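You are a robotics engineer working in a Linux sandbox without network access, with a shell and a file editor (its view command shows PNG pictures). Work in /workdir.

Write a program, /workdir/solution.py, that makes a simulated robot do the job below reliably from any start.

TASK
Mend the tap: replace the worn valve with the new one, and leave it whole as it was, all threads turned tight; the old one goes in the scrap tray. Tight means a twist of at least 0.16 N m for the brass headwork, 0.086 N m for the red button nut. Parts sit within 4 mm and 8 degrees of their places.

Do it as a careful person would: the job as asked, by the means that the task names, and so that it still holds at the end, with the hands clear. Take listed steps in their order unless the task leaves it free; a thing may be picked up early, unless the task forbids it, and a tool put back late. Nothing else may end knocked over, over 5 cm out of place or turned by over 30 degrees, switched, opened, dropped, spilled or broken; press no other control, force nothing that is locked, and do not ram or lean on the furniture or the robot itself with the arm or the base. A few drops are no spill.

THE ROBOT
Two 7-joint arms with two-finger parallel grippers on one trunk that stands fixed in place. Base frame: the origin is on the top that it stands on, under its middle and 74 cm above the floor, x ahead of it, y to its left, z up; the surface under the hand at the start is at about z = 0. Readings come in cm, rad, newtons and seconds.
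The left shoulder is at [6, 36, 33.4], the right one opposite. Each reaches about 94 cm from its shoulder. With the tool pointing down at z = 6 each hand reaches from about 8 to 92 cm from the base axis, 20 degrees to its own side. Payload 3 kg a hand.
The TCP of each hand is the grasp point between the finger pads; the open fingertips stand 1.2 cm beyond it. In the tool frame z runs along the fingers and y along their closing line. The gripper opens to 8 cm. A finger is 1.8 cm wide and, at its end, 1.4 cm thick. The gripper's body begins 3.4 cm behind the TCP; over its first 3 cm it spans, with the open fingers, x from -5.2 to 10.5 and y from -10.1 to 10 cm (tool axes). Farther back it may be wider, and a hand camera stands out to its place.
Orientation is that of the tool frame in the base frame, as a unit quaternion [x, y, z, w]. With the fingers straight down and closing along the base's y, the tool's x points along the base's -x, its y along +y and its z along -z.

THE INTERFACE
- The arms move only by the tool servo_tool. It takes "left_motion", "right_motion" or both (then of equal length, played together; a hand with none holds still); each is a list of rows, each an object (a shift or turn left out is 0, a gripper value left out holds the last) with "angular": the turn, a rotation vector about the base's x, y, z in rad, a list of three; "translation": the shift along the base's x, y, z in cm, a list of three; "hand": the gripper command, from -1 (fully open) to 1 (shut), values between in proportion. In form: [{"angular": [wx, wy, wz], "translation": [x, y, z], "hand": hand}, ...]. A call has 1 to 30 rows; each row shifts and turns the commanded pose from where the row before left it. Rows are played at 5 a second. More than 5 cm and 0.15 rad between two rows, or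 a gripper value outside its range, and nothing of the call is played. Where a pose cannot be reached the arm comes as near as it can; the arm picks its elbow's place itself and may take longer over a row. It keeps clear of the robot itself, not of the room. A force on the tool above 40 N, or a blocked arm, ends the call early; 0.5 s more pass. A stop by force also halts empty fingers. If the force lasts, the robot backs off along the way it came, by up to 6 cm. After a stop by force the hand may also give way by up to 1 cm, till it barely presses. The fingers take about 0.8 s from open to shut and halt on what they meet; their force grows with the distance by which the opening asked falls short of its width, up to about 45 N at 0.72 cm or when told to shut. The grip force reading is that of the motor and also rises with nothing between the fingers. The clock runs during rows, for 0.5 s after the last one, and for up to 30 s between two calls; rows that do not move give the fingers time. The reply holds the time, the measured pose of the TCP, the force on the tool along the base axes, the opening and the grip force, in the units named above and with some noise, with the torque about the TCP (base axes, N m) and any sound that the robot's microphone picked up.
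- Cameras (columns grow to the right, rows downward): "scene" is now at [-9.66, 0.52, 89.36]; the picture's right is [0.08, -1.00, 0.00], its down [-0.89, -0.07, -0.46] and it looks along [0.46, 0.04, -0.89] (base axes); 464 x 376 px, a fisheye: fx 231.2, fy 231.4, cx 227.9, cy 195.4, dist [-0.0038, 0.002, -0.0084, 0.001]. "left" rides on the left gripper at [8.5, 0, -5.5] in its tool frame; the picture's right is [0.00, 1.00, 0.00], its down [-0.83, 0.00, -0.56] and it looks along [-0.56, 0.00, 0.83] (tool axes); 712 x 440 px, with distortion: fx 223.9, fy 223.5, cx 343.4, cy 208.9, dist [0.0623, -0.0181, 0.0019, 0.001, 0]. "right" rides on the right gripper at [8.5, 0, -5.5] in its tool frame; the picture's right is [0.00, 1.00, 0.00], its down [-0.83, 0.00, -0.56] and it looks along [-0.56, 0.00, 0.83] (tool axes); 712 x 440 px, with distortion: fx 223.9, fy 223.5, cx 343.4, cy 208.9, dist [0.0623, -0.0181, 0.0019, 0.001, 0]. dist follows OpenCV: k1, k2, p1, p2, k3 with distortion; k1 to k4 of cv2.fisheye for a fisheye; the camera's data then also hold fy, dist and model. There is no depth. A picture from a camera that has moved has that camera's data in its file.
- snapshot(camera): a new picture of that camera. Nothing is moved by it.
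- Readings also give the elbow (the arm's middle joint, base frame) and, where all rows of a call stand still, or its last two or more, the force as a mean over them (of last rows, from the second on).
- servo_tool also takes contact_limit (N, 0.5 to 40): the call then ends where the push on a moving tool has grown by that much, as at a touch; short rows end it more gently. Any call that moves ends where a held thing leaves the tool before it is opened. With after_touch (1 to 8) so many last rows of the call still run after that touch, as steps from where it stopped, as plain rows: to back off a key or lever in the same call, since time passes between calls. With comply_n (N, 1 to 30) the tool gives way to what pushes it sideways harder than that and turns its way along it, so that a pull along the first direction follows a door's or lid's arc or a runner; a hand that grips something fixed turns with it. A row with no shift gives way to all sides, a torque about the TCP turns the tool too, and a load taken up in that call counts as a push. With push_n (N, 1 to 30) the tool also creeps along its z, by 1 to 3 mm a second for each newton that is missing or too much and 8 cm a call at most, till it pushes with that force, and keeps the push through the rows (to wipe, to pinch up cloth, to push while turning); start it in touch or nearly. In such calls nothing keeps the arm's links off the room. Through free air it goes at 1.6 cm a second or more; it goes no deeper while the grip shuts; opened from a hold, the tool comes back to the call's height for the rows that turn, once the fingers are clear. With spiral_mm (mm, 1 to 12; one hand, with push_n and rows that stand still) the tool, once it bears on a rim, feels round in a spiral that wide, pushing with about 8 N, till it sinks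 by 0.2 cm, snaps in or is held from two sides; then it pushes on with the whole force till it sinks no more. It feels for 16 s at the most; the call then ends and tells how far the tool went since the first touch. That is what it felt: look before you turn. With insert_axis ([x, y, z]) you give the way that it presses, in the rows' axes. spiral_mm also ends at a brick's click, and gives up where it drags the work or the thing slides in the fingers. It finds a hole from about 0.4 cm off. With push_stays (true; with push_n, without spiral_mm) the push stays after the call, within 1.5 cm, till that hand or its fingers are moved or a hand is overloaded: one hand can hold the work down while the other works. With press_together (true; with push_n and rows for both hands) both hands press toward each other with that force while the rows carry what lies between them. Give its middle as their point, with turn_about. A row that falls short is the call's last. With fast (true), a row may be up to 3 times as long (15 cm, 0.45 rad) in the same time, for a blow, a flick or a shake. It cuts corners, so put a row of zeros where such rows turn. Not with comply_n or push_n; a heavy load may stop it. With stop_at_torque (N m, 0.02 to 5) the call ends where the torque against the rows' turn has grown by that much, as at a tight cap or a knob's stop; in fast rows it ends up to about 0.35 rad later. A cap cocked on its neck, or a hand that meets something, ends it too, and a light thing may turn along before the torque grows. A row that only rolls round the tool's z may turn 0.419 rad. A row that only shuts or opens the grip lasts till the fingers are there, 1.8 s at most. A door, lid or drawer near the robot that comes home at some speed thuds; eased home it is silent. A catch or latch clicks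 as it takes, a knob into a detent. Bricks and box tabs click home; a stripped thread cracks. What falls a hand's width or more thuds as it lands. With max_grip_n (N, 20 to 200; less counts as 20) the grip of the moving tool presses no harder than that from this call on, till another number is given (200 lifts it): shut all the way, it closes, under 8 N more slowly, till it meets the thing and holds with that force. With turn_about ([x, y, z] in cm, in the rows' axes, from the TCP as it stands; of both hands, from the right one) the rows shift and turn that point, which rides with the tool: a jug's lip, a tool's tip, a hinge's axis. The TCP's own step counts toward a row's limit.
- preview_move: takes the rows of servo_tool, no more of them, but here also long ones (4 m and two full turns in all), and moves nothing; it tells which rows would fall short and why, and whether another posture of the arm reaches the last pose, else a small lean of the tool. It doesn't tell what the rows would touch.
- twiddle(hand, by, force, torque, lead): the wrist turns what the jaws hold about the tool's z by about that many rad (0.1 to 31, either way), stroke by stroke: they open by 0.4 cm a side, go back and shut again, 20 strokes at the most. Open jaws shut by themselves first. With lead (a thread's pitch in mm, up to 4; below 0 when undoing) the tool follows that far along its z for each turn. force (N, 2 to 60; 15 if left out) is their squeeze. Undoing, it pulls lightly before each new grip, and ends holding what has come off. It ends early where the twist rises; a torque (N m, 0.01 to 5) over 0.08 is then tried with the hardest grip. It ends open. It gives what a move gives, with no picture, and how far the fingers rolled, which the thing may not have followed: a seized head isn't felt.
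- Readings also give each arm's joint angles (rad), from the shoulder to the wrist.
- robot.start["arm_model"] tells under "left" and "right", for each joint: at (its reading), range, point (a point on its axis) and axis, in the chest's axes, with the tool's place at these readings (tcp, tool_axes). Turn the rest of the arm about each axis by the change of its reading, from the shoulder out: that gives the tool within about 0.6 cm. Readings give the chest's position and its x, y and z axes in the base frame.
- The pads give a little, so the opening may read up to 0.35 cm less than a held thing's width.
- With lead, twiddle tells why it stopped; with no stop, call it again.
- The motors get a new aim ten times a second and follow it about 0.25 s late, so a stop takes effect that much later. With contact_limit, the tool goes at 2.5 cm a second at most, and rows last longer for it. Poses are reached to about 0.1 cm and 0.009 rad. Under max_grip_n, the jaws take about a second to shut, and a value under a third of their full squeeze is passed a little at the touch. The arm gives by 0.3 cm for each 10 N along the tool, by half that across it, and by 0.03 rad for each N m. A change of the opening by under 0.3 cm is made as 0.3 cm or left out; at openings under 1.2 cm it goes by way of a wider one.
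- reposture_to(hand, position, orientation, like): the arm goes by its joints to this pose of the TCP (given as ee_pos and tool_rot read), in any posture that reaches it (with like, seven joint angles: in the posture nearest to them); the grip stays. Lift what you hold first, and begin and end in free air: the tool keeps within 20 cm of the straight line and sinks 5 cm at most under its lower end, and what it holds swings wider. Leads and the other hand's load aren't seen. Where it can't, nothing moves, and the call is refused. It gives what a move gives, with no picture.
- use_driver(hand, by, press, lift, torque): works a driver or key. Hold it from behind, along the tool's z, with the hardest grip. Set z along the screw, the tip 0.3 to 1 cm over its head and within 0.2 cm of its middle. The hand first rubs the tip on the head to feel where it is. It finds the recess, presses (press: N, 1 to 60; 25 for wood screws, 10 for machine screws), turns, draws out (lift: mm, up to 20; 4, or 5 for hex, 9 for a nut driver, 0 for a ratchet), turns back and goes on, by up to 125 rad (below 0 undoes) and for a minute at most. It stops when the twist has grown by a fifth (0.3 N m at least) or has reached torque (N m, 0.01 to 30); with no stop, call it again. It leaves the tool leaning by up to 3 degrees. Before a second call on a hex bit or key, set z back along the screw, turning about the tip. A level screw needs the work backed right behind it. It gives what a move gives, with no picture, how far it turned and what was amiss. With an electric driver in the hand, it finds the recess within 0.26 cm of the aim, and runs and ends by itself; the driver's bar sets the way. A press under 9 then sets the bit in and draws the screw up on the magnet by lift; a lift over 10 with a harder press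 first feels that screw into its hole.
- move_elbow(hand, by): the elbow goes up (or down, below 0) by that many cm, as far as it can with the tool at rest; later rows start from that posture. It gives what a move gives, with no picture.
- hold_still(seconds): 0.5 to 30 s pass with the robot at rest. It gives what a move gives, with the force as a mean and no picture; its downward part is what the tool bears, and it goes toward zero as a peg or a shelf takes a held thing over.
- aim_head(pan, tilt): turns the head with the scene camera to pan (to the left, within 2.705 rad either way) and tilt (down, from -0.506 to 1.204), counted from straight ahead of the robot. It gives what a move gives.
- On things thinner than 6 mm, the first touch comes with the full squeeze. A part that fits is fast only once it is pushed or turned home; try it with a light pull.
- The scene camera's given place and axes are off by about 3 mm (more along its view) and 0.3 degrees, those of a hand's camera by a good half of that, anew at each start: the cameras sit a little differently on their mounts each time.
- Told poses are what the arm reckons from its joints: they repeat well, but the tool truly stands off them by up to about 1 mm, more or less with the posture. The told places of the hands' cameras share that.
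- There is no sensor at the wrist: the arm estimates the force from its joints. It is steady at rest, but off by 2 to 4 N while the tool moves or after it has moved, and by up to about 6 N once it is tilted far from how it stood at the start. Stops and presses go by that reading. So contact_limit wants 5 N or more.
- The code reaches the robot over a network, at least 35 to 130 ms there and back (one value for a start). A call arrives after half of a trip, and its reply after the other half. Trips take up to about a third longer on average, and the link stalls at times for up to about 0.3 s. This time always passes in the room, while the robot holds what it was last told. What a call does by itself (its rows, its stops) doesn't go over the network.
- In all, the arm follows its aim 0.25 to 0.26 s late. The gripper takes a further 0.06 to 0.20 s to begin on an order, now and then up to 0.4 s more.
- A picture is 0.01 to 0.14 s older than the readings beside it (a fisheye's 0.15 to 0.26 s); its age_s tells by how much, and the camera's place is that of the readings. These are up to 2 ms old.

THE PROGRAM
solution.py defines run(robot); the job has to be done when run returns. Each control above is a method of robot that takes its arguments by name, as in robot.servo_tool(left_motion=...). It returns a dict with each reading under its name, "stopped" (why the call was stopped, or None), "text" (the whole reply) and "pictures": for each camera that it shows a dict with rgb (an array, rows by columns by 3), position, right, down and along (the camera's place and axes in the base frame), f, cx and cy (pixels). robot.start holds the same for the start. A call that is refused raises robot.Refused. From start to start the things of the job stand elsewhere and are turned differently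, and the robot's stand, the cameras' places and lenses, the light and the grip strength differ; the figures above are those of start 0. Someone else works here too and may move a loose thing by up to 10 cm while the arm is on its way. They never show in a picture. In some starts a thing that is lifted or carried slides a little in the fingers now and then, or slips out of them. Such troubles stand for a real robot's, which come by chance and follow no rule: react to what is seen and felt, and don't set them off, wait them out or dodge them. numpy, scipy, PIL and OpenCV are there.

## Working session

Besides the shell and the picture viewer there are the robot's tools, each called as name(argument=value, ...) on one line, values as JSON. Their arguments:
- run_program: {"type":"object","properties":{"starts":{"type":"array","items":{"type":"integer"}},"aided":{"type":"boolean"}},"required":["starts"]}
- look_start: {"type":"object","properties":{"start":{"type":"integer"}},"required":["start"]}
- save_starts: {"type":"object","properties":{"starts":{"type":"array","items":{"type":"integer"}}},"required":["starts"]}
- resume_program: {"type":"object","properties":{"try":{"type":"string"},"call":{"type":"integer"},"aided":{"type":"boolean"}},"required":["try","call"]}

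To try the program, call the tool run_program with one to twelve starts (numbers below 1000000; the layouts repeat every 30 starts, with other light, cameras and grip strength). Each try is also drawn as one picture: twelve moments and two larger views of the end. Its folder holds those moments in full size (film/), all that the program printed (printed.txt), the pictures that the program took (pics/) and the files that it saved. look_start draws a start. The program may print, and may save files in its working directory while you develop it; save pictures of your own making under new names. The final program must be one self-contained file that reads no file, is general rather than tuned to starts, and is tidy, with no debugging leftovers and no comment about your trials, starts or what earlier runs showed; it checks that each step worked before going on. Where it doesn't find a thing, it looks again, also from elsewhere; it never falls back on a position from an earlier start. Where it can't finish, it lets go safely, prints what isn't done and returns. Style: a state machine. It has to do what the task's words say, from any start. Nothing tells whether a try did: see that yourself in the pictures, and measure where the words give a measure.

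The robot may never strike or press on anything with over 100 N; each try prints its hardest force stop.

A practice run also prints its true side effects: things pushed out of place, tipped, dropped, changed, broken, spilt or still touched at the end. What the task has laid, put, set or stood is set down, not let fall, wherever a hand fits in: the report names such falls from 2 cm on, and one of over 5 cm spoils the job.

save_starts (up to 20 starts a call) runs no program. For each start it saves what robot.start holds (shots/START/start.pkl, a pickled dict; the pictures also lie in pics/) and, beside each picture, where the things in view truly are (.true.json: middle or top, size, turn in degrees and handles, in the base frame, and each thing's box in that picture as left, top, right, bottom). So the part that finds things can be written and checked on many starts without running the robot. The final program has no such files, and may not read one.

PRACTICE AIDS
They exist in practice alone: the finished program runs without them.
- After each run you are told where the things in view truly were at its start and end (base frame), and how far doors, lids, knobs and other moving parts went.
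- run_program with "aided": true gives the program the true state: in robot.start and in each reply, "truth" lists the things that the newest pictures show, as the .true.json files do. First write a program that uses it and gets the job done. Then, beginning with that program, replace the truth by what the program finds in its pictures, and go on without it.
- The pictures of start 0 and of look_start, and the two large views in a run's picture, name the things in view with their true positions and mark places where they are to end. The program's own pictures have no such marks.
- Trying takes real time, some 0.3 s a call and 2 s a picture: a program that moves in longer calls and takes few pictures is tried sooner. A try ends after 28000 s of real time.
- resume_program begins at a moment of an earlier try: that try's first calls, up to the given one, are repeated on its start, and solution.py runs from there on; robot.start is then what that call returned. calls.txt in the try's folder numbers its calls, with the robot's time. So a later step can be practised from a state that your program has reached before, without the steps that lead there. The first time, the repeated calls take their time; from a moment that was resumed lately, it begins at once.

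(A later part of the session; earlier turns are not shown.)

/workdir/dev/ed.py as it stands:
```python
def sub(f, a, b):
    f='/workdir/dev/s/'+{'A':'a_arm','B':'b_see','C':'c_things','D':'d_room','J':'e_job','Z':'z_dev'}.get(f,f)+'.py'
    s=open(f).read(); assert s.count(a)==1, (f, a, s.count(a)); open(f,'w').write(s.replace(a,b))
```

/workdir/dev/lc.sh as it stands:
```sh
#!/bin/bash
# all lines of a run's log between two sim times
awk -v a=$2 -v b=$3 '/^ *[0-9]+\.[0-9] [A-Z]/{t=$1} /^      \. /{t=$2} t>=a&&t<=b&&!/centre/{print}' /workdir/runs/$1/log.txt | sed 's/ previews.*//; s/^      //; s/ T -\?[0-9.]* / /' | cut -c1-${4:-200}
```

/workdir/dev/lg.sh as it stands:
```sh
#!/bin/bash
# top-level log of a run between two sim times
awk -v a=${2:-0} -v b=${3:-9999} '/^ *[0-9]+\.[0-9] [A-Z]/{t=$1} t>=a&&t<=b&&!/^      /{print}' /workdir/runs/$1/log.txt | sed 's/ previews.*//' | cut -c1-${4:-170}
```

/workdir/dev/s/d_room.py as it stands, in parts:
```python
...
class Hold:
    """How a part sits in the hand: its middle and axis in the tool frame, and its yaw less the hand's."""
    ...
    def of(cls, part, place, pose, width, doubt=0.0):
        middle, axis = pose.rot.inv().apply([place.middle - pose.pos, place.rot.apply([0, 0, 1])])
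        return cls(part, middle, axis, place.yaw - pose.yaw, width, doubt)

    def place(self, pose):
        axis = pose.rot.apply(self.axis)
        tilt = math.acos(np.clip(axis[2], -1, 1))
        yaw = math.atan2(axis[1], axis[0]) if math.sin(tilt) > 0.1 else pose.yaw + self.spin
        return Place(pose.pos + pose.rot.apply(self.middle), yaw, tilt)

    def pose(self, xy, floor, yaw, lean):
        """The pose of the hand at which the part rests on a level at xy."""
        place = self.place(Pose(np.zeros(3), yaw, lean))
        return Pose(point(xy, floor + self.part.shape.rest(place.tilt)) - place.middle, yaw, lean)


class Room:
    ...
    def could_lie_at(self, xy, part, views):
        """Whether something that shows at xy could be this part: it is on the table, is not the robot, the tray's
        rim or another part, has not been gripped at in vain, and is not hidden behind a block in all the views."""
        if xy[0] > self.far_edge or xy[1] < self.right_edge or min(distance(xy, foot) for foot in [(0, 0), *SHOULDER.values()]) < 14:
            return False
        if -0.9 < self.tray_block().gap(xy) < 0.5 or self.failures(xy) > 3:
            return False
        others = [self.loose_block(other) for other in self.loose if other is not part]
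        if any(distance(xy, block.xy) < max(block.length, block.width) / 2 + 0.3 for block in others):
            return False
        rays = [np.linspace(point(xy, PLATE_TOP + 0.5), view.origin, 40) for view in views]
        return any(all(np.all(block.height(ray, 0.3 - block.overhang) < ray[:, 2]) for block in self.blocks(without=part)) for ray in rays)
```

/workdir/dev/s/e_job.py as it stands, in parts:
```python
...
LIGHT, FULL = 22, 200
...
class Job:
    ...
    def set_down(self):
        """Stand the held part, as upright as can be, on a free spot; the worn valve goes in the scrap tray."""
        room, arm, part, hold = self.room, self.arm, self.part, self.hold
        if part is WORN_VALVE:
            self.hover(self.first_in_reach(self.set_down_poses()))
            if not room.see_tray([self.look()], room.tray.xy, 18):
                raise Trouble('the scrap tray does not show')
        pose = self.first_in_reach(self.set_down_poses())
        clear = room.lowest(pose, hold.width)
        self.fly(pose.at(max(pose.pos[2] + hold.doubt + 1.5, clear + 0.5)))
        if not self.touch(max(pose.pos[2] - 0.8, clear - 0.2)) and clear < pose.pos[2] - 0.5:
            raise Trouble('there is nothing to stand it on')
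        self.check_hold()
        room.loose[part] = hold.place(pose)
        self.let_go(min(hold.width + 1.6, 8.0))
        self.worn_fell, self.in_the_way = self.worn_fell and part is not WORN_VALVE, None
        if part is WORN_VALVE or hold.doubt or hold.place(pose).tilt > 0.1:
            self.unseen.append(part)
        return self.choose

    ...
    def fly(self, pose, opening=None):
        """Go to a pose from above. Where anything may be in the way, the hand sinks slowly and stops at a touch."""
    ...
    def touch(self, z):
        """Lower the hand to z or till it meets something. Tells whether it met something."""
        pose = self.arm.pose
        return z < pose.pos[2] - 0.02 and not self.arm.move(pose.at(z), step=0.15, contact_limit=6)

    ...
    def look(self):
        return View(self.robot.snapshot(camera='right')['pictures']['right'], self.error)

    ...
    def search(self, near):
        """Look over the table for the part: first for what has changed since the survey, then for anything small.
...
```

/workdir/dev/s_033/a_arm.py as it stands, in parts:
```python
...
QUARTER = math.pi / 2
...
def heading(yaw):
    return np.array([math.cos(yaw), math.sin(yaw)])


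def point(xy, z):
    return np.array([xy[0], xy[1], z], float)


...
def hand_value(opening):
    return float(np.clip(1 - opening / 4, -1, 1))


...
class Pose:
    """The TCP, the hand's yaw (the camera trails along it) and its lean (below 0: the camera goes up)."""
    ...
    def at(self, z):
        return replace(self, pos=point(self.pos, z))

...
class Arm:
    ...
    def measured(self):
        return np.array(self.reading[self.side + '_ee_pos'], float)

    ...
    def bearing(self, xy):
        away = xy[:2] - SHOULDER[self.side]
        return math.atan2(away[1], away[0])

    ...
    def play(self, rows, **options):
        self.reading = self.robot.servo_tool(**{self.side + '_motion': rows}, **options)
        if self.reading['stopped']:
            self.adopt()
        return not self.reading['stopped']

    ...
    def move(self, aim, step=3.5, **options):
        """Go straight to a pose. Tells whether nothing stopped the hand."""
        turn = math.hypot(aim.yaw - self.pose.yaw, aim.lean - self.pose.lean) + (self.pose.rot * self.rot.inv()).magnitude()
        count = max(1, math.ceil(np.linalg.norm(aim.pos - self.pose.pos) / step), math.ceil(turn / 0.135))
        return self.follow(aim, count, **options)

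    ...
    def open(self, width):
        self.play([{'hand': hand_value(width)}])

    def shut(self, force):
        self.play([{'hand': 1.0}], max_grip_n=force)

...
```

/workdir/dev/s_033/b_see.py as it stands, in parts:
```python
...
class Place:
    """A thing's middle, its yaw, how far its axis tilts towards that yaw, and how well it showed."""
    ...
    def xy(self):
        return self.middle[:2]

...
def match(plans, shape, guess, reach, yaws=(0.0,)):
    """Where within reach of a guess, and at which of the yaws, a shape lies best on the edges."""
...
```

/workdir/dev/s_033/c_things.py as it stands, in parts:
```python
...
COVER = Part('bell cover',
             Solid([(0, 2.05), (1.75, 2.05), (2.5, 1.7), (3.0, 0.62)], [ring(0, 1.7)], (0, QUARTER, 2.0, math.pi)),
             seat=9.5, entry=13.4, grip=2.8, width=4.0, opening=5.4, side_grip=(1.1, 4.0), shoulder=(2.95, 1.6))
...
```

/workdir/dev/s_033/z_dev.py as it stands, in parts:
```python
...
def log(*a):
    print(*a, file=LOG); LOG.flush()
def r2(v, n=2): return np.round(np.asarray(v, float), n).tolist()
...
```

```bash
cd /workdir; cat > /tmp/e1.py <<'E'
exec(open('/workdir/dev/ed.py').read())
sub('J', "        room.loose[part] = hold.place(pose)\n", "        room.loose[part] = replace(hold.place(pose), score=float(not hold.doubt))\n")
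sub('D', "for other in self.loose if other is not part]\n        if any(distance", "for other, place in self.loose.items() if other is not part and place.score]\n        if any(distance")
E
python3 /tmp/e1.py
cat > dev/s/x4.py <<'E'

# ---- experiment: laying the cover on its side ----
def experiment(s):
    arm, room, spy = s.arm, s.room, s.robot
    s.set_down()
    spot = room.loose[COVER].xy.copy(); room.loose.pop(COVER)
    yaw = arm.bearing(spot) + QUARTER
    rng = np.random.default_rng(int(spot[0] * 100))
    def see():
        s.look(); t = spy.T['bell cover']; return np.array(t['centre']), t['tilt'], t['yaw']
    def go(p, w=None): s.go(p, width=w)
    s.fly(Pose(point(spot, 10), yaw), 8.0)
    for n in range(60):
        go(Pose(point(spot + 5 * heading(yaw), 12), yaw), 8.0)
        c, tilt, cyaw = see()
        if n: log('RESULT', tag, '->', tilt, r2(c, 1))
        if 20 < tilt < 170:
            # tip it over with the closed fingers' help: lift and drop
            go(Pose(point(c, 8), yaw), 8.0); go(Pose(point(c, 1.9), yaw)); arm.shut(LIGHT); go(Pose(point(spot, 3.2), yaw)); arm.open(8.0); go(Pose(point(spot, 8), yaw))
            tag = 'drop'; continue
        up = tilt <= 20
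        first = 0.57
        goal = 105 if up else float(rng.choice([88, 90, 92, 94, 112, 115, 118]))
        z0 = 1.9 if up else float(rng.choice([1.9, 2.3]))
        first = 0.57 if z0 < 2 else 0.61
        last = -1.05 if up else first - math.radians(180 - goal)
        go(Pose(point(c, 8), yaw, first), 5.8); go(Pose(point(c, z0), yaw, first), None); arm.shut(LIGHT)
        s.hold = Hold.of(COVER, Place(point(c, 1.5), 0.0, 0.0 if up else math.pi), arm.pose, 4.0)
        go(arm.pose.at(7)); pose = s.hold.pose(spot, 0.0, yaw, last); go(pose.at(8)); go(pose.at(pose.pos[2] + 0.7))
        if up:
            met = False; mode = 'fall'; arm.open(5.6)
        else:
            met = s.touch(pose.pos[2] - 0.5); z = arm.measured[2] - pose.pos[2]
            mode = rng.choice(['plain', 'small', 'pressed'])
            if mode != 'pressed': arm.move(arm.pose.at(arm.pose.pos[2] + 0.03))
            else: arm.move(arm.pose.at(arm.pose.pos[2] - 0.1))
            if mode != 'plain': arm.play([{'hand': hand_value(4.4)}, {}, {}, {}])
            arm.open(5.6)
        tag = 'up' if up else 'goal %d z0 %.1f %s met %s dz %.2f' % (goal, z0, mode, met, z)
        s.hold = None; go(arm.pose.at(9))
    return s.finish
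_take = Job.take
def take(s):
    out = _take(s)
    return (lambda: experiment(s)) if s.part is COVER else out
Job.take = take
E
dev/mk2.sh z_dev.py x4.py
```

```text
1589 /workdir/solution.py
```

run_program(starts=[69,68], aided=true)

```text
start 69: the program ran to its end; ended at 938 s after 715 calls; force stops 0; side effects: none; picture: runs/035_start69/film.png
truly, at the start (base frame, cm): pillar tap middle [20.2, 15.2, 4.8], turned -172.0 degrees; bell cover middle [20.4, 13.7, 11.0], turned -172.0 degrees; cross handle middle [20.4, 13.7, 14.4], turned -172.0 degrees; scrap top [27.5, -17.7, 0.4], turned -79.0 degrees; tap leaflet middle [44.2, 51.3, 13.3], turned -92.0 degrees; orange t-shirt middle [54.3, 13.9, 3.6], its own corners (two of the hem, then the upper outer ends) [[46.4, 13.5, 0.5], [53.6, 14.3, 0.5], [59.2, 4.1, 0.5], [48.8, 21.6, 0.5]], the middle of its top edge [62.7, 11.6, 0.9], 21% lying open; white washing tub middle [54.0, 13.0, 4.5], turned -90.0 degrees; spares board middle [22.0, 37.0, 0.5], turned -90.0 degrees
truly, at the end (base frame, cm): pillar tap middle [20.2, 15.2, 4.8], turned -172.0 degrees; bell cover middle [52.4, -24.2, 1.9], turned 105.0 degrees; black spindle collar middle [40.4, -26.2, 0.6], turned -171.0 degrees; cross handle middle [43.4, -16.3, 0.7], turned 99.0 degrees; brass headwork middle [20.4, 13.7, 12.3], turned -172.0 degrees; red button nut middle [28.4, -1.2, 0.6], turned -104.0 degrees; scrap top [27.5, -17.7, 0.4], turned -79.0 degrees; scrap tray middle [27.5, -17.7, 1.3], turned -79.0 degrees; tap leaflet middle [44.2, 51.3, 13.3], turned -92.0 degrees
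Not done: the worn valve is not in the scrap tray, the new valve is not fitted, the brass headwork is not fitted, the bell cover is not fitted, the spindle collar is not fitted, the cross handle is not fitted, the red button nut is not fitted

start 68: the program ran to its end; ended at 2169 s after 2183 calls; force stops 20, the hardest at 142 N; side effects: none; picture: runs/035_start68/film.png
truly, at the start (base frame, cm): pillar tap middle [26.3, 15.8, 4.8], turned -54.0 degrees; new valve middle [27.0, 42.0, 2.6], turned -90.0 degrees; bell cover middle [27.5, 16.6, 11.0], turned -54.0 degrees; black spindle collar middle [27.5, 16.6, 13.1], turned -54.0 degrees; cross handle middle [27.5, 16.6, 14.4], turned -54.0 degrees; red button nut middle [27.5, 16.6, 15.6], turned -54.0 degrees; scrap top [28.1, -14.1, 0.4], turned -78.0 degrees; tap leaflet middle [49.4, 58.7, 13.3], turned -89.0 degrees; spares board middle [27.0, 42.0, 0.5], turned -90.0 degrees; orange t-shirt middle [59.3, 18.9, 3.6], its own corners (two of the hem, then the upper outer ends) [[51.4, 18.5, 0.5], [58.6, 19.3, 0.5], [64.2, 9.1, 0.5], [53.8, 26.6, 0.5]], the middle of its top edge [67.7, 16.6, 0.9], 21% lying open; white washing tub middle [59.0, 18.0, 4.5], turned -90.0 degrees
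truly, at the end (base frame, cm): pillar tap middle [26.5, 16.0, 4.8], turned -52.0 degrees; new valve middle [27.6, 16.7, 9.8], turned -88.0 degrees; bell cover middle [42.5, -31.9, 1.5], turned 152.0 degrees; black spindle collar middle [53.5, -11.3, 0.6], turned -84.0 degrees; cross handle middle [43.5, -11.3, 0.7], turned -54.0 degrees; brass headwork middle [19.2, 34.1, 1.0], turned 15.0 degrees; red button nut middle [33.6, 0.7, 0.6], turned 27.0 degrees; worn valve middle [29.3, -13.0, 2.1], turned -30.0 degrees; scrap top [28.1, -14.1, 0.4], turned -78.0 degrees; scrap tray middle [28.1, -14.1, 1.3], turned -78.0 degrees; tap leaflet middle [49.4, 58.7, 13.3], turned -89.0 degrees
anded pose is now the measured one
worn valve: stopped in row 9 (right hand): the force on the tool passed its limit at 105 N (the readings are from after the stop); the commanded pose is now the measured one
worn valve: stopped in row 9 (right hand): the force on the tool passed its limit at 120 N (the readings are from after the stop); the commanded pose is now the measured one
worn valve: stopped in row 9 (right hand): the force on the tool passed its limit at 87 N (the readings are from after the stop); the commanded pose is now the measured one
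worn valve: stopped in row 9 (right hand): the force on the tool passed its limit at 101 N (the readings are from after the stop); the commanded pose is now the measured one
worn valve: stopped in row 9 (right hand): the force on the tool passed its limit at 89 N (the readings are from after the stop); the commanded pose is now the measured one
worn valve: stopped in row 9 (right hand): the force on the tool passed its limit at 118 N (the readings are from after the stop); the commanded pose is now the measured one
worn valve: stopped in row 9 (right hand): the force on the tool passed its limit at 132 N (the readings are from after the stop); the commanded pose is now the measured one
worn valve: stopped in row 9 (right hand): the force on the tool passed its limit at 100 N (the readings are from after the stop); the commanded pose is now the measured one
brass headwork: looking for it
brass headwork: it is not between the fingers
brass headwork: looking for it
brass headwork: it is not between the fingers
brass headwork: looking for it
brass headwork: it is not between the fingers
brass headwork: looking for it
brass headwork: stopped in row 7 (right hand): the force on the tool changed by as much as was asked; the commanded pose now lies on the row's line, as far along as the tool got
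brass headwork: looking for it
brass headwork: it is not between the fingers
brass headwork: looking for it
brass headwork: it is not between the fingers
brass headwork: looking for it
brass headwork: it is not between the fingers
brass headwork: looking for it
brass headwork: it is not between the fingers
brass headwork: looking for it
brass headwork: it is not between the fingers
brass headwork: looking for it
brass headwork: it is not between the fingers
Not done: the brass headwork is not fitted, the bell cover is not fitted, the spindle collar is not fitted, the cross handle is not fitted, the red button nut is not fitted
```

```bash
cd /workdir; head -12 runs/035_start68/printed.txt | cut -c1-170; grep RESULT runs/035_start68/log.txt | tail -5; echo; dev/lg.sh 035_start68 200 3000 150 | grep -v RESULT | head -60
```

```text
bell cover: stopped in row 12 (right hand): the held thing left the tool; the commanded pose is now the measured one
bell cover: looking for it
brass headwork: stopped in row 1 (right hand): the force on the tool passed its limit at 55 N (the readings are from after the stop); the commanded pose is now the measur
brass headwork: stopped in row 9 (right hand): the force on the tool passed its limit at 50 N (the readings are from after the stop); the commanded pose is now the measur
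brass headwork: looking for it
brass headwork: stopped in row 4 (right hand): the force on the tool changed by as much as was asked; the commanded pose now lies on the row's line, as far along as the t
worn valve: stopped in row 9 (right hand): the force on the tool passed its limit at 61 N (the readings are from after the stop); the commanded pose is now the measured o
worn valve: stopped in row 9 (right hand): the force on the tool passed its limit at 73 N (the readings are from after the stop); the commanded pose is now the measured o
worn valve: stopped in row 9 (right hand): the force on the tool passed its limit at 56 N (the readings are from after the stop); the commanded pose is now the measured o
worn valve: stopped in row 9 (right hand): the force on the tool passed its limit at 121 N (the readings are from after the stop); the commanded pose is now the measured 
worn valve: stopped in row 9 (right hand): the force on the tool passed its limit at 77 N (the readings are from after the stop); the commanded pose is now the measured o
worn valve: stopped in row 9 (right hand): the force on the tool passed its limit at 88 N (the readings are from after the stop); the commanded pose is now the measured o
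RESULT goal 118 z0 2.3 pressed met True dz 0.08 -> 117 [42.5, -22.1, 1.9]
RESULT drop -> 117 [42.5, -22.3, 1.9]
RESULT drop -> 180 [43.2, -24.0, 1.5]
RESULT goal 88 z0 2.3 pressed met True dz -0.10 -> 88 [42.5, -22.2, 2.1]
RESULT drop -> 180 [43.5, -24.9, 1.5]

 202.5 TAKE bell cover
   feel foot-seat 0.03
 217.4 SET_DOWN bell cover
   first_in_reach [42.56, -22.23, 2.8] yaw 2.47 lean 0.00
 890.4 RECOVER bell cover
 900.5 FIND cross handle
   first_in_reach [41.46, -5.61, 8.65] yaw 1.93 lean 0.00
   examine [43.6, -11.2] -> [43.6, -11.28, 0.65] yaw 36 tilt 0 score 0.67 | true [43.5, -11.3, 0.7] yaw -54.0 tilt 0
 903.2 FIND bell cover
   first_in_reach [40.33, -16.25, 9.5] yaw 1.93 lean 0.00
   first_in_reach [38.13, -17.51, 9.5] yaw 0.36 lean 0.00
   first_in_reach [38.13, -17.51, 9.5] yaw -1.21 lean 0.00
   examine [42.4, -21.9] -> None | true [42.5, -31.9, 1.5] yaw 152.0 tilt 180
   first_in_reach [47.98, -30.2, 9.5] yaw 0.60 lean 0.00
   first_in_reach [42.55, -31.94, 9.5] yaw 2.17 lean 0.00
   first_in_reach [42.55, -31.94, 9.5] yaw -0.97 lean 0.00
   examine [43.0, -33.6] -> [42.6, -31.95, 1.5] yaw 0 tilt 180 score 0.56 | true [42.5, -31.9, 1.5] yaw 152.0 tilt 180
 950.9 TAKE brass headwork
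   feel foot-seat -0.01
 961.9 UNSCREW brass headwork
   TROUBLE in unscrew : stopped in row 1 (right hand): the force on the tool passed its limit at 55 N (the readings are from after the stop); the comm
1009.8 RECOVER brass headwork
   TROUBLE in feel : stopped in row 9 (right hand): the force on the tool passed its limit at 50 N (the readings are from after the stop); the command
   TROUBLE in recover : stopped in row 9 (right hand): the force on the tool passed its limit at 50 N (the readings are from after the stop); the comm
1021.9 RECOVER brass headwork
1027.7 FIND brass headwork
   first_in_reach [36.61, 21.95, 13.65] yaw 0.60 lean 0.00
   examine [31.7, 18.6] -> None | true [27.5, 16.7, 12.8] yaw -11.0 tilt 0
1043.4 FETCH brass headwork
   first_in_reach [31.66, 18.56, 4.03] yaw 0.52 lean -0.45
   TROUBLE in fetch : stopped in row 4 (right hand): the force on the tool changed by as much as was asked; the commanded pose now lies on the row's l
1052.0 RECOVER brass headwork
1060.1 TAKE worn valve
   TROUBLE in feel : stopped in row 9 (right hand): the force on the tool passed its limit at 61 N (the readings are from after the stop); the command
   TROUBLE in take : stopped in row 9 (right hand): the force on the tool passed its limit at 61 N (the readings are from after the stop); the command
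1062.9 RECOVER worn valve
1068.9 TAKE worn valve
   TROUBLE in feel : stopped in row 9 (right hand): the force on the tool passed its limit at 73 N (the readings are from after the stop); the command
   TROUBLE in take : stopped in row 9 (right hand): the force on the tool passed its limit at 73 N (the readings are from after the stop); the command
1071.8 RECOVER worn valve
1077.7 TAKE worn valve
   TROUBLE in feel : stopped in row 9 (right hand): the force on the tool passed its limit at 56 N (the readings are from after the stop); the command
   TROUBLE in take : stopped in row 9 (right hand): the force on the tool passed its limit at 56 N (the readings are from after the stop); the command
1080.6 RECOVER worn valve
1086.3 TAKE worn valve
   TROUBLE in feel : stopped in row 9 (right hand): the force on the tool passed its limit at 121 N (the readings are from after the stop); the comman
   TROUBLE in take : stopped in row 9 (right hand): the force on the tool passed its limit at 121 N (the readings are from after the stop); the comman
1089.1 RECOVER worn valve
1095.0 TAKE worn valve
   TROUBLE in feel : stopped in row 9 (right hand): the force on the tool passed its limit at 77 N (the readings are from after the stop); the command
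   TROUBLE in take : stopped in row 9 (right hand): the force on the tool passed its limit at 77 N (the readings are from after the stop); the command
1097.8 RECOVER worn valve
1103.5 TAKE worn valve
   TROUBLE in feel : stopped in row 9 (right hand): the force on the tool passed its limit at 88 N (the readings are from after the stop); the command
   TROUBLE in take : stopped in row 9 (right hand): the force on the tool passed its limit at 88 N (the readings are from after the stop); the command
1106.4 RECOVER worn valve
1112.5 TAKE worn valve
   TROUBLE in feel : stopped in row 9 (right hand): the force on the tool passed its limit at 142 N (the readings are from after the stop); the comman
   TROUBLE in take : stopped in row 9 (right hand): the force on the tool passed its limit at 142 N (the readings are from after the stop); the comman
1115.3 RECOVER worn valve
```

```bash
cd /workdir; grep -h RESULT runs/035_start6[89]/log.txt | grep goal | sort | cut -c8-70; grep -h RESULT runs/035_start69/log.txt | grep -v goal | cut -c8-60 | head -40 | paste - - - 
```

```text
goal 112 z0 1.9 plain met True dz -0.04 -> 180 [43.3, -24.2, 1.
goal 112 z0 1.9 plain met True dz -0.06 -> 180 [43.3, -24.2, 1.
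goal 112 z0 1.9 plain met True dz -0.06 -> 180 [53.0, -26.3, 1.
goal 112 z0 1.9 plain met True dz -0.09 -> 180 [43.2, -24.2, 1.
goal 112 z0 1.9 plain met True dz -0.37 -> 180 [53.0, -26.4, 1.
goal 112 z0 1.9 pressed met True dz -0.09 -> 180 [43.4, -24.2, 
goal 112 z0 1.9 small met True dz -0.00 -> 180 [53.1, -26.0, 1.
goal 112 z0 2.3 plain met True dz -0.08 -> 180 [43.4, -24.2, 1.
goal 112 z0 2.3 plain met True dz -0.10 -> 180 [43.4, -24.2, 1.
goal 112 z0 2.3 small met True dz 0.04 -> 180 [43.4, -24.3, 1.5
goal 115 z0 1.9 pressed met True dz -0.03 -> 180 [52.9, -26.1, 
goal 115 z0 1.9 pressed met True dz -0.14 -> 115 [42.5, -22.3, 
goal 115 z0 1.9 small met True dz 0.04 -> 180 [53.1, -26.1, 1.5
goal 115 z0 2.3 plain met True dz -0.05 -> 175 [43.2, -24.0, 1.
goal 115 z0 2.3 plain met True dz -0.07 -> 180 [52.9, -26.2, 1.
goal 115 z0 2.3 small met True dz -0.02 -> 117 [52.4, -24.2, 1.
goal 118 z0 1.9 plain met True dz -0.08 -> 117 [52.6, -24.2, 1.
goal 118 z0 1.9 plain met True dz -0.10 -> 117 [52.4, -24.3, 1.
goal 118 z0 2.3 pressed met True dz -0.01 -> 117 [42.8, -22.2, 
goal 118 z0 2.3 pressed met True dz 0.08 -> 117 [42.5, -22.1, 1
goal 118 z0 2.3 small met True dz -0.03 -> 117 [52.7, -24.2, 1.
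goal 88 z0 1.9 plain met True dz 0.12 -> 180 [53.5, -26.9, 1.5]
goal 88 z0 1.9 pressed met True dz 0.10 -> 88 [52.4, -24.2, 2.1
goal 88 z0 1.9 small met True dz 0.08 -> 92 [42.3, -22.3, 2.0]
goal 88 z0 2.3 pressed met True dz -0.10 -> 88 [42.5, -22.2, 2.
goal 88 z0 2.3 small met True dz 0.03 -> 180 [43.8, -24.8, 1.5]
goal 90 z0 1.9 plain met True dz -0.02 -> 92 [52.4, -24.2, 2.0]
goal 90 z0 1.9 plain met True dz 0.08 -> 92 [51.9, -24.4, 2.0]
goal 90 z0 1.9 small met True dz 0.01 -> 92 [52.4, -24.2, 2.0]
goal 90 z0 2.3 plain met True dz -0.01 -> 92 [52.4, -24.2, 2.0]
goal 90 z0 2.3 plain met True dz 0.06 -> 92 [52.9, -24.1, 2.0]
goal 90 z0 2.3 plain met True dz 0.09 -> 92 [52.1, -24.3, 2.0]
goal 90 z0 2.3 small met True dz -0.01 -> 180 [53.5, -26.9, 1.5
goal 92 z0 1.9 plain met True dz -0.01 -> 92 [43.1, -22.1, 2.0]
goal 92 z0 1.9 small met True dz -0.02 -> 92 [52.3, -24.3, 2.0]
goal 92 z0 1.9 small met True dz 0.01 -> 92 [52.5, -24.3, 2.0]
goal 92 z0 2.3 plain met True dz -0.08 -> 92 [42.5, -22.3, 2.0]
goal 92 z0 2.3 pressed met True dz 0.08 -> 92 [42.5, -22.4, 2.0
goal 92 z0 2.3 small met True dz -0.18 -> 92 [42.5, -22.3, 2.0]
goal 94 z0 1.9 small met True dz 0.16 -> 92 [42.5, -22.1, 2.0]
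goal 94 z0 2.3 pressed met True dz -0.06 -> 92 [52.4, -24.1, 2.
goal 94 z0 2.3 pressed met True dz -0.09 -> 92 [42.6, -22.1, 2.
up -> 93 [52.4, -24.2, 2.7]	drop -> 180 [52.2, -23.2, 2.8]	drop -> 180 [51.6, -27.2, 1.5]
drop -> 117 [52.4, -24.3, 1.9]	drop -> 176 [53.3, -26.5, 1.6]	drop -> 92 [52.3, -24.2, 2.0]
drop -> 92 [52.4, -24.2, 2.0]	drop -> 92 [52.4, -24.3, 2.0]	drop -> 92 [52.0, -29.7, 2.0]
drop -> 180 [52.8, -18.9, 1.5]	drop -> 92 [52.5, -24.2, 2.0]	drop -> 92 [52.5, -24.2, 2.0]
drop -> 180 [51.8, -29.9, 1.5]	drop -> 180 [53.1, -27.2, 1.5]	drop -> 180 [53.1, -26.8, 1.5]
drop -> 92 [52.3, -24.2, 2.0]	drop -> 179 [53.1, -26.8, 1.5]	drop -> 117 [52.4, -24.2, 1.9]
drop -> 180 [52.5, -26.4, 1.5]	drop -> 117 [52.4, -24.2, 1.9]	drop -> 180 [53.4, -26.6, 1.5]
drop -> 92 [52.3, -24.2, 2.0]	drop -> 180 [53.0, -26.9, 1.5]	drop -> 92 [52.5, -24.3, 2.0]
drop -> 180 [53.1, -26.8, 1.5]	drop -> 92 [53.0, -29.6, 2.0]	drop -> 92 [52.5, -24.5, 2.0]
drop -> 92 [52.4, -24.2, 2.0]	drop -> 92 [52.5, -24.2, 2.0]	drop -> 92 [52.4, -24.2, 2.0]
drop -> 92 [52.5, -24.3, 2.0]	drop -> 92 [52.4, -24.3, 2.0]	drop -> 92 [52.4, -24.3, 2.0]
drop -> 170 [51.7, -21.3, 1.7]	drop -> 180 [53.0, -26.8, 1.5]	drop -> 117 [52.4, -24.2, 1.9]
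drop -> 117 [52.3, -24.2, 1.9]		
```

```bash
cd /workdir; dev/lc.sh 035_start68 950 1030 215; dev/lc.sh 035_start68 1058 1068 200
```

```text
.  950.9 repos 0  {'hand': 'right', 'position': [36.0, -10.0, 28.0], 'orientation': [0.35732120006315105, 0.9339815629793929, 0.0, 0.0], 'like': [0.714090698612158, -0.2, 0.0, 2.5, 0.0, 0.8, 1.4448870254070547]} [36
 950.9 TAKE brass headwork
.  953.6 servo 9 [0.44999999999999996]  [27.54, 16.73, 17.53] F [1.5, 1.2, 2.5] w 3.2 q [0.9, 0.3, 0.3, 2.1, -0.1, 0.7, 1.8] 
.  954.4 servo 1 [0.44999999999999996]  [27.57, 16.7, 17.52] F [1.7, 1.0, 2.4] w 2.41 q [0.9, 0.3, 0.3, 2.1, -0.1, 0.7, 1.8] 
.  957.4 servo 12  {'contact_limit': 7} [27.58, 16.69, 12.85] F [0.7, 0.4, 3.3] w 2.11 q [0.9, 0.4, 0.3, 2.1, -0.2, 0.6, 1.9] 
.  959.4 servo 8  {'contact_limit': 6} [27.6, 16.75, 12.37] F [0.6, 0.4, 3.5] w 2.11 q [0.9, 0.4, 0.3, 2.1, -0.2, 0.6, 1.9] stopped in row 7 (right hand): the force on the tool changed by as much as was asked; the 
   feel foot-seat -0.01
.  960.1 servo 1   [27.56, 16.71, 12.6] F [0.8, 0.8, 1.8] w 2.11 q [0.9, 0.4, 0.3, 2.1, -0.2, 0.6, 1.9] 
.  961.1 servo 1 [0.125]  [27.56, 16.71, 12.6] F [0.8, 0.9, 1.9] w 3.5 q [0.9, 0.4, 0.3, 2.1, -0.2, 0.6, 1.9] 
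.  961.9 servo 1  {'contact_limit': 9} [27.57, 16.71, 12.48] F [0.6, 0.8, 2.6] w 3.5 q [0.9, 0.4, 0.3, 2.1, -0.2, 0.6, 1.9] 
 961.9 UNSCREW brass headwork
.  962.6 servo 1   [27.55, 16.7, 12.68] F [1.0, 0.1, 1.9] w 3.5 q [0.9, 0.4, 0.3, 2.1, -0.2, 0.6, 1.9] 
.  963.8 servo 1 [0.44999999999999996]  [27.55, 16.7, 12.67] F [1.0, 0.2, 1.9] w 2.34 q [0.9, 0.4, 0.3, 2.1, -0.2, 0.6, 1.9] 
.  965.5 servo 5  {'contact_limit': 6} [27.59, 16.75, 12.37] F [0.7, -0.2, 2.5] w 2.34 q [0.9, 0.4, 0.3, 2.1, -0.2, 0.6, 1.9] stopped in row 5 (right hand): the force on the tool changed by as much as was asked; the
.  967.2 servo 1 [1.0] {'max_grip_n': 200} [27.55, 16.68, 12.38] F [2.8, -2.6, 2.8] w 1.78 q [0.9, 0.4, 0.3, 2.1, -0.2, 0.6, 1.9] 
.  969.0 servo 6   [27.44, 16.67, 12.42] F [-1.6, -1.9, 5.4] w 1.68 q [0.8, 0.4, 0.4, 2.1, -0.2, 0.6, 1.3] 
.  971.8 servo 11   [27.56, 16.77, 12.57] F [3.0, 0.0, 1.5] w 1.68 q [0.1, 0.8, 1.1, 2.1, -0.9, 0.9, -2.7] 
.  972.9 servo 1 [0.125]  [27.44, 16.79, 12.56] F [0.3, 0.6, 2.0] w 3.5 q [0.1, 0.8, 1.1, 2.1, -0.9, 0.9, -2.7] 
.  976.1 servo 13   [27.5, 16.81, 12.57] F [-0.4, 0.5, 0.8] w 3.5 q [0.9, 0.4, 0.2, 2.1, -0.1, 0.6, 1.9] 
.  976.9 servo 1   [27.56, 16.64, 12.48] F [-0.9, 0.6, 0.8] w 3.5 q [0.9, 0.4, 0.2, 2.2, -0.2, 0.6, 1.8] 
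.  977.6 servo 1   [27.57, 16.62, 12.68] F [-0.6, 0.5, 0.4] w 3.5 q [0.9, 0.4, 0.2, 2.2, -0.2, 0.6, 1.8] 
.  978.6 servo 1 [0.44999999999999996]  [27.57, 16.63, 12.68] F [-0.7, 0.5, 0.5] w 2.18 q [0.9, 0.4, 0.2, 2.2, -0.2, 0.6, 1.8] 
.  980.0 servo 5  {'contact_limit': 6} [27.57, 16.65, 12.5] F [-0.5, 0.3, 1.3] w 2.18 q [0.9, 0.4, 0.2, 2.2, -0.2, 0.6, 1.8] stopped in row 4 (right hand): the force on the tool changed by as much as was asked; the 
.  981.0 servo 1 [1.0] {'max_grip_n': 200} [27.57, 16.65, 12.5] F [-0.1, 0.6, 1.4] w 1.75 q [0.9, 0.4, 0.2, 2.2, -0.2, 0.6, 1.8] 
.  984.1 servo 13   [27.54, 16.65, 12.65] F [-0.8, 0.3, 2.1] w 1.75 q [0.2, 0.7, 1.1, 2.1, -0.9, 0.9, -2.7] 
.  985.1 servo 1 [0.125]  [27.54, 16.65, 12.65] F [-0.5, 0.4, 2.1] w 3.56 q [0.2, 0.7, 1.1, 2.1, -0.9, 0.9, -2.7] 
.  988.3 servo 13   [27.53, 16.65, 12.63] F [0.7, 0.2, 1.8] w 3.56 q [1.0, 0.4, 0.2, 2.2, -0.1, 0.6, 1.8] 
.  989.0 servo 1   [27.56, 16.64, 12.88] F [1.0, 0.4, 1.5] w 3.56 q [1.0, 0.4, 0.2, 2.2, -0.1, 0.6, 1.8] 
.  990.0 servo 1 [0.44999999999999996]  [27.56, 16.64, 12.87] F [0.6, 0.5, 1.7] w 2.15 q [1.0, 0.4, 0.2, 2.2, -0.1, 0.6, 1.8] 
.  991.2 servo 5  {'contact_limit': 6} [27.54, 16.64, 12.65] F [0.7, 0.5, 2.9] w 2.15 q [1.0, 0.4, 0.2, 2.2, -0.1, 0.6, 1.8] stopped in row 3 (right hand): the force on the tool changed by as much as was asked; the 
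.  992.2 servo 1 [1.0] {'max_grip_n': 200} [27.55, 16.66, 12.65] F [1.4, 2.0, 2.5] w 1.75 q [1.0, 0.4, 0.2, 2.2, -0.1, 0.6, 1.8] 
.  995.4 servo 13   [27.53, 16.66, 12.78] F [-0.1, 0.2, 2.0] w 1.75 q [0.2, 0.7, 1.0, 2.1, -0.8, 0.8, -2.7] 
.  996.5 servo 1 [0.125]  [27.54, 16.66, 12.78] F [-0.2, 0.4, 1.9] w 3.56 q [0.2, 0.7, 1.0, 2.1, -0.8, 0.9, -2.7] 
.  999.7 servo 13   [27.48, 16.64, 12.79] F [0.7, -0.5, 1.4] w 3.56 q [1.0, 0.4, 0.2, 2.2, -0.1, 0.6, 1.8] 
. 1000.5 servo 1   [27.47, 16.65, 13.0] F [0.5, -0.1, 0.8] w 3.56 q [1.0, 0.4, 0.2, 2.2, -0.1, 0.6, 1.8] 
. 1001.5 servo 1 [0.44999999999999996]  [27.48, 16.64, 12.99] F [0.4, 0.0, 1.0] w 2.24 q [1.0, 0.4, 0.2, 2.2, -0.1, 0.6, 1.8] 
. 1002.9 servo 5  {'contact_limit': 6} [27.49, 16.67, 12.78] F [0.6, -0.2, 2.1] w 2.24 q [1.0, 0.4, 0.2, 2.2, -0.1, 0.6, 1.8] stopped in row 4 (right hand): the force on the tool changed by as much as was asked; the
. 1003.8 servo 1 [1.0] {'max_grip_n': 200} [27.51, 16.69, 12.79] F [1.2, 1.3, 2.0] w 1.72 q [1.0, 0.4, 0.2, 2.2, -0.1, 0.6, 1.8] 
. 1007.0 servo 13   [27.52, 16.67, 12.92] F [0.6, -0.2, 1.8] w 1.72 q [0.2, 0.7, 1.0, 2.1, -0.8, 0.8, -2.7] 
. 1009.2 servo 8  {'contact_limit': 8} [27.52, 16.64, 13.62] F [0.3, 0.8, 0.6] w 1.68 q [0.2, 0.7, 1.1, 2.1, -0.8, 0.8, -2.7] 
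. 1009.8 servo 3   [27.57, 16.75, 13.76] F [-0.1, 1.5, 0.9] w 1.09 q [0.2, 0.7, 1.1, 2.1, -0.8, 0.8, -2.7] stopped in row 1 (right hand): the force on the tool passed its limit at 55 N (the reading
   TROUBLE in unscrew : stopped in row 1 (right hand): the force on the tool passed its limit at 55 N (the readings are from after the stop); the commanded pose is now the measured one
1009.8 RECOVER brass headwork
. 1010.5 servo 1   [27.57, 16.75, 13.76] F [-0.1, 2.2, -2.2] w 1.09 q [0.2, 0.7, 1.1, 2.1, -0.8, 0.8, -2.7] 
. 1011.7 servo 1 [0.125]  [27.58, 16.74, 13.76] F [-0.2, 1.1, 0.4] w 3.5 q [0.2, 0.7, 1.1, 2.1, -0.8, 0.8, -2.7] 
. 1012.5 servo 1   [27.58, 16.74, 13.75] F [-0.1, 1.2, 0.2] w 3.5 q [0.2, 0.7, 1.1, 2.1, -0.8, 0.8, -2.7] 
. 1014.8 servo 9   [36.03, -10.06, 27.97] F [0.8, 1.7, 2.4] w 3.5 q [-1.3, 0.8, 2.1, 2.6, -0.8, 1.2, -3.1] 
. 1019.1 repos 0  {'hand': 'right', 'position': [36.0, -10.0, 28.0], 'orientation': [-0.9664153651443121, -0.2569851007606974, 0.0, -0.0], 'like': [0.714090698612158, -0.2, 0.0, 2.5, 0.0, 0.8, -2.9473044159306494]} 
. 1021.9 servo 9 [0.44999999999999996]  [28.66, 14.05, 16.2] F [2.8, -2.2, 0.2] w 2.01 q [0.9, 0.3, 0.2, 2.2, -0.1, 0.7, -2.4] stopped in row 9 (right hand): the force on the tool passed its limit at 50 N (the readi
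   TROUBLE in feel : stopped in row 9 (right hand): the force on the tool passed its limit at 50 N (the readings are from after the stop); the commanded pose is now the measured one
   TROUBLE in recover : stopped in row 9 (right hand): the force on the tool passed its limit at 50 N (the readings are from after the stop); the commanded pose is now the measured one
1021.9 RECOVER brass headwork
. 1022.7 servo 1   [28.55, 14.07, 16.21] F [2.0, -0.5, 1.0] w 1.75 q [0.9, 0.3, 0.2, 2.2, -0.1, 0.7, -2.4] 
. 1023.7 servo 1 [0.125]  [28.81, 13.59, 16.28] F [4.0, -14.5, 4.0] w 3.37 q [0.9, 0.2, 0.2, 2.2, -0.1, 0.7, -2.4] 
. 1024.5 servo 1   [28.81, 13.59, 16.28] F [3.8, -14.7, 3.9] w 3.37 q [0.9, 0.2, 0.2, 2.2, -0.1, 0.7, -2.4] 
. 1026.8 servo 8   [35.9, -10.04, 28.17] F [1.1, 0.1, 2.6] w 3.56 q [0.7, -0.4, 0.0, 2.6, 0.0, 0.9, -3.0] 
. 1027.7 repos 0  {'hand': 'right', 'position': [36.0, -10.0, 28.0], 'orientation': [-0.9674281798601485, -0.25314564347916446, 0.0, -0.0], 'like': [0.714090698612158, -0.2, 0.0, 2.5, 0.0, 0.8, -2.939362817456163]} 
1027.7 FIND brass headwork
. 1060.1 repos 0  {'hand': 'right', 'position': [36.0, -10.0, 28.0], 'orientation': [-0.2556382043975232, 0.9667725215646182, 0.0, 0.0], 'like': [0.714090698612158, -0.2, 0.0, 2.5, 0.0, 0.8, 0.1970751
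1060.1 TAKE worn valve
. 1062.9 servo 9 [1.0]  [28.2, 14.83, 15.42] F [3.4, -3.3, 2.9] w 0.0 q [0.9, 0.3, 0.3, 2.2, -0.1, 0.7, 0.7] stopped in row 9 (right hand): the force on the tool passed its limit at 61 N (the reading
   TROUBLE in feel : stopped in row 9 (right hand): the force on the tool passed its limit at 61 N (the readings are from after the stop); the commanded pose is now the measured one
   TROUBLE in take : stopped in row 9 (right hand): the force on the tool passed its limit at 61 N (the readings are from after the stop); the commanded pose is now the measured one
1062.9 RECOVER worn valve
. 1063.7 servo 1   [28.14, 14.72, 15.51] F [0.9, 0.9, 0.9] w 0.0 q [0.9, 0.3, 0.3, 2.2, -0.1, 0.7, 0.7] 
. 1064.9 servo 1 [0.4]  [28.5, 14.16, 15.64] F [5.7, -17.4, 7.1] w 2.18 q [0.9, 0.3, 0.3, 2.2, -0.1, 0.7, 0.7] 
. 1065.7 servo 1   [28.5, 14.16, 15.64] F [5.9, -17.4, 7.0] w 2.18 q [0.9, 0.3, 0.3, 2.2, -0.1, 0.7, 0.7] 
. 1068.0 servo 9   [35.94, -10.24, 28.03] F [0.8, 1.0, 1.1] w 2.41 q [0.6, -0.4, 0.1, 2.6, 0.0, 0.9, 0.2] 
```

```bash
cd /workdir; python3 - <<'E'
import glob,re
for f in sorted(glob.glob('runs/03[2-5]*_start*/log.txt')):
    L=open(f).read().split('\n'); cur=''; out=[]
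    for i,x in enumerate(L):
        if re.match(r' *\d+\.\d [A-Z]',x):
            if 'UNSCREW brass' in cur: break
            cur=x
        if 'UNSCREW brass' in cur and x.startswith('      .'):
            z=re.search(r'(-?[\d.]+)\] F \[.*?, (-?[\d.]+)\] T (\S+) w (\S+)',x)
            if 'max_grip' in x: out.append('g%s'%z.group(1))
            elif "'contact_limit': 8" in x: out.append('PULL%s/F%s/w%s%s'%(z.group(1),z.group(2),z.group(4),'*' if 'stopped' in x else ''))
            elif 'servo 6 ' in x: out.append('T%s/w%s'%(z.group(3),z.group(4)))
            elif 'servo 3 ' in x: out.append('lift/w%s'%z.group(4))
    print(f.split('/')[1],*out)
E
```

```text
032_start13
032_start15 g12.34 T0.07/w1.74 g12.5 g12.63 g12.76 PULL13.7/F-0.8/w1.7 lift/w1.7
032_start16 g12.34 T0.01/w1.68 g12.49 g12.63 g12.78 PULL13.65/F-0.7/w1.68 lift/w1.68
032_start19 g12.32 T-0.17/w1.7 g12.47 g12.62 g12.77 PULL13.55/F-1.3/w1.7 lift/w1.7
032_start20 g12.35 T-0.01/w1.72 g12.49 g12.63 g12.79 PULL13.57/F-2.7/w1.7 lift/w1.7
032_start21 g12.34 T0.05/w1.72 g12.5 g12.65 g12.78 PULL13.56/F-0.5/w1.68 lift/w1.68
032_start22 g12.33 T-0.02/w1.68 g12.48 g12.61 g12.76 PULL13.56/F-1.6/w1.72 lift/w1.72
032_start24 g12.33 T0.07/w1.72 g12.5 g12.64 g12.78 PULL13.65/F-0.3/w1.69 lift/w1.69
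032_start25 g12.35 T0.07/w1.71 g12.57 g12.69 g12.79 PULL13.61/F-0.8/w1.68 lift/w1.68
032_start27 g12.47 T-0.2/w1.7 g12.58 g12.73 PULL12.83/F-2.1/w1.73* g12.89 PULL13.55/F-2.6/w1.7 lift/w1.7
032_start9 g12.36 T0.23/w1.74 g12.49 g12.64 g12.78 PULL13.55/F-0.6/w1.74 lift/w1.74
033_start43 g12.33 T-0.15/w1.71 g12.47 g12.62 g12.75 PULL13.52/F-0.9/w1.71 lift/w1.71
033_start60 g12.35 T-0.05/w1.73 g12.49 g12.63 g12.76 PULL13.65/F-0.5/w1.69 lift/w1.69
033_start61 g12.36 T-0.05/w1.69 g12.48 g12.62 g12.77 PULL13.62/F-1.0/w1.69 lift/w1.69
033_start62 g12.35 T0.05/w1.7 g12.48 g12.64 g12.76 PULL13.56/F-0.2/w1.7 lift/w1.7
033_start63 g12.43 T-0.19/w1.71 g12.54 g12.7 g12.82 PULL13.63/F-2.2/w1.67 lift/w1.67
033_start64 g12.36 T-0.1/w1.7 g12.52 g12.66 g12.83 PULL13.68/F-0.8/w1.7 lift/w1.7
033_start65 g12.35 T0.04/w1.68 g12.46 g12.63 g12.75 PULL13.57/F-2.8/w1.7 lift/w1.7
033_start66 g12.34 T-0.03/w1.69 g12.45 g12.61 g12.79 PULL13.63/F-0.2/w1.69 lift/w1.69
034_start63 g12.4 T-0.24/w1.71 g12.53 g12.68 g12.83 PULL13.69/F-1.6/w1.67 lift/w1.67
034_start64 g12.38 T-0.15/w1.7 g12.52 g12.66 g12.8 PULL13.69/F-1.2/w1.7 lift/w1.7
034_start66 g12.35 T0.0/w1.69 g12.48 g12.61 g12.77 PULL13.56/F0.3/w1.69 lift/w1.69
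034_start67 g12.34 T-0.29/w1.71 g12.44 g12.6 g12.76 PULL13.58/F-1.4/w1.71 lift/w1.71
034_start68 g12.38 T-0.17/w1.68 g12.51 g12.66 g12.82 PULL13.63/F-0.8/w1.72 lift/w1.72
034_start69 g12.34 T0.07/w1.74 g12.49 g12.64 g12.78 PULL13.58/F-0.2/w1.74 lift/w1.74
034_start70 g12.4 T-0.27/w1.7 g12.52 g12.64 g12.8 PULL13.6/F-2.5/w1.7 lift/w1.7
034_start71 g12.39 T0.08/w1.72 g12.51 g12.66 g12.81 PULL13.6/F-0.8/w1.68 lift/w1.68
035_start68 g12.38 T-0.3/w1.68 g12.5 g12.65 g12.79 PULL13.62/F0.6/w1.68 lift/w1.09
035_start69
```

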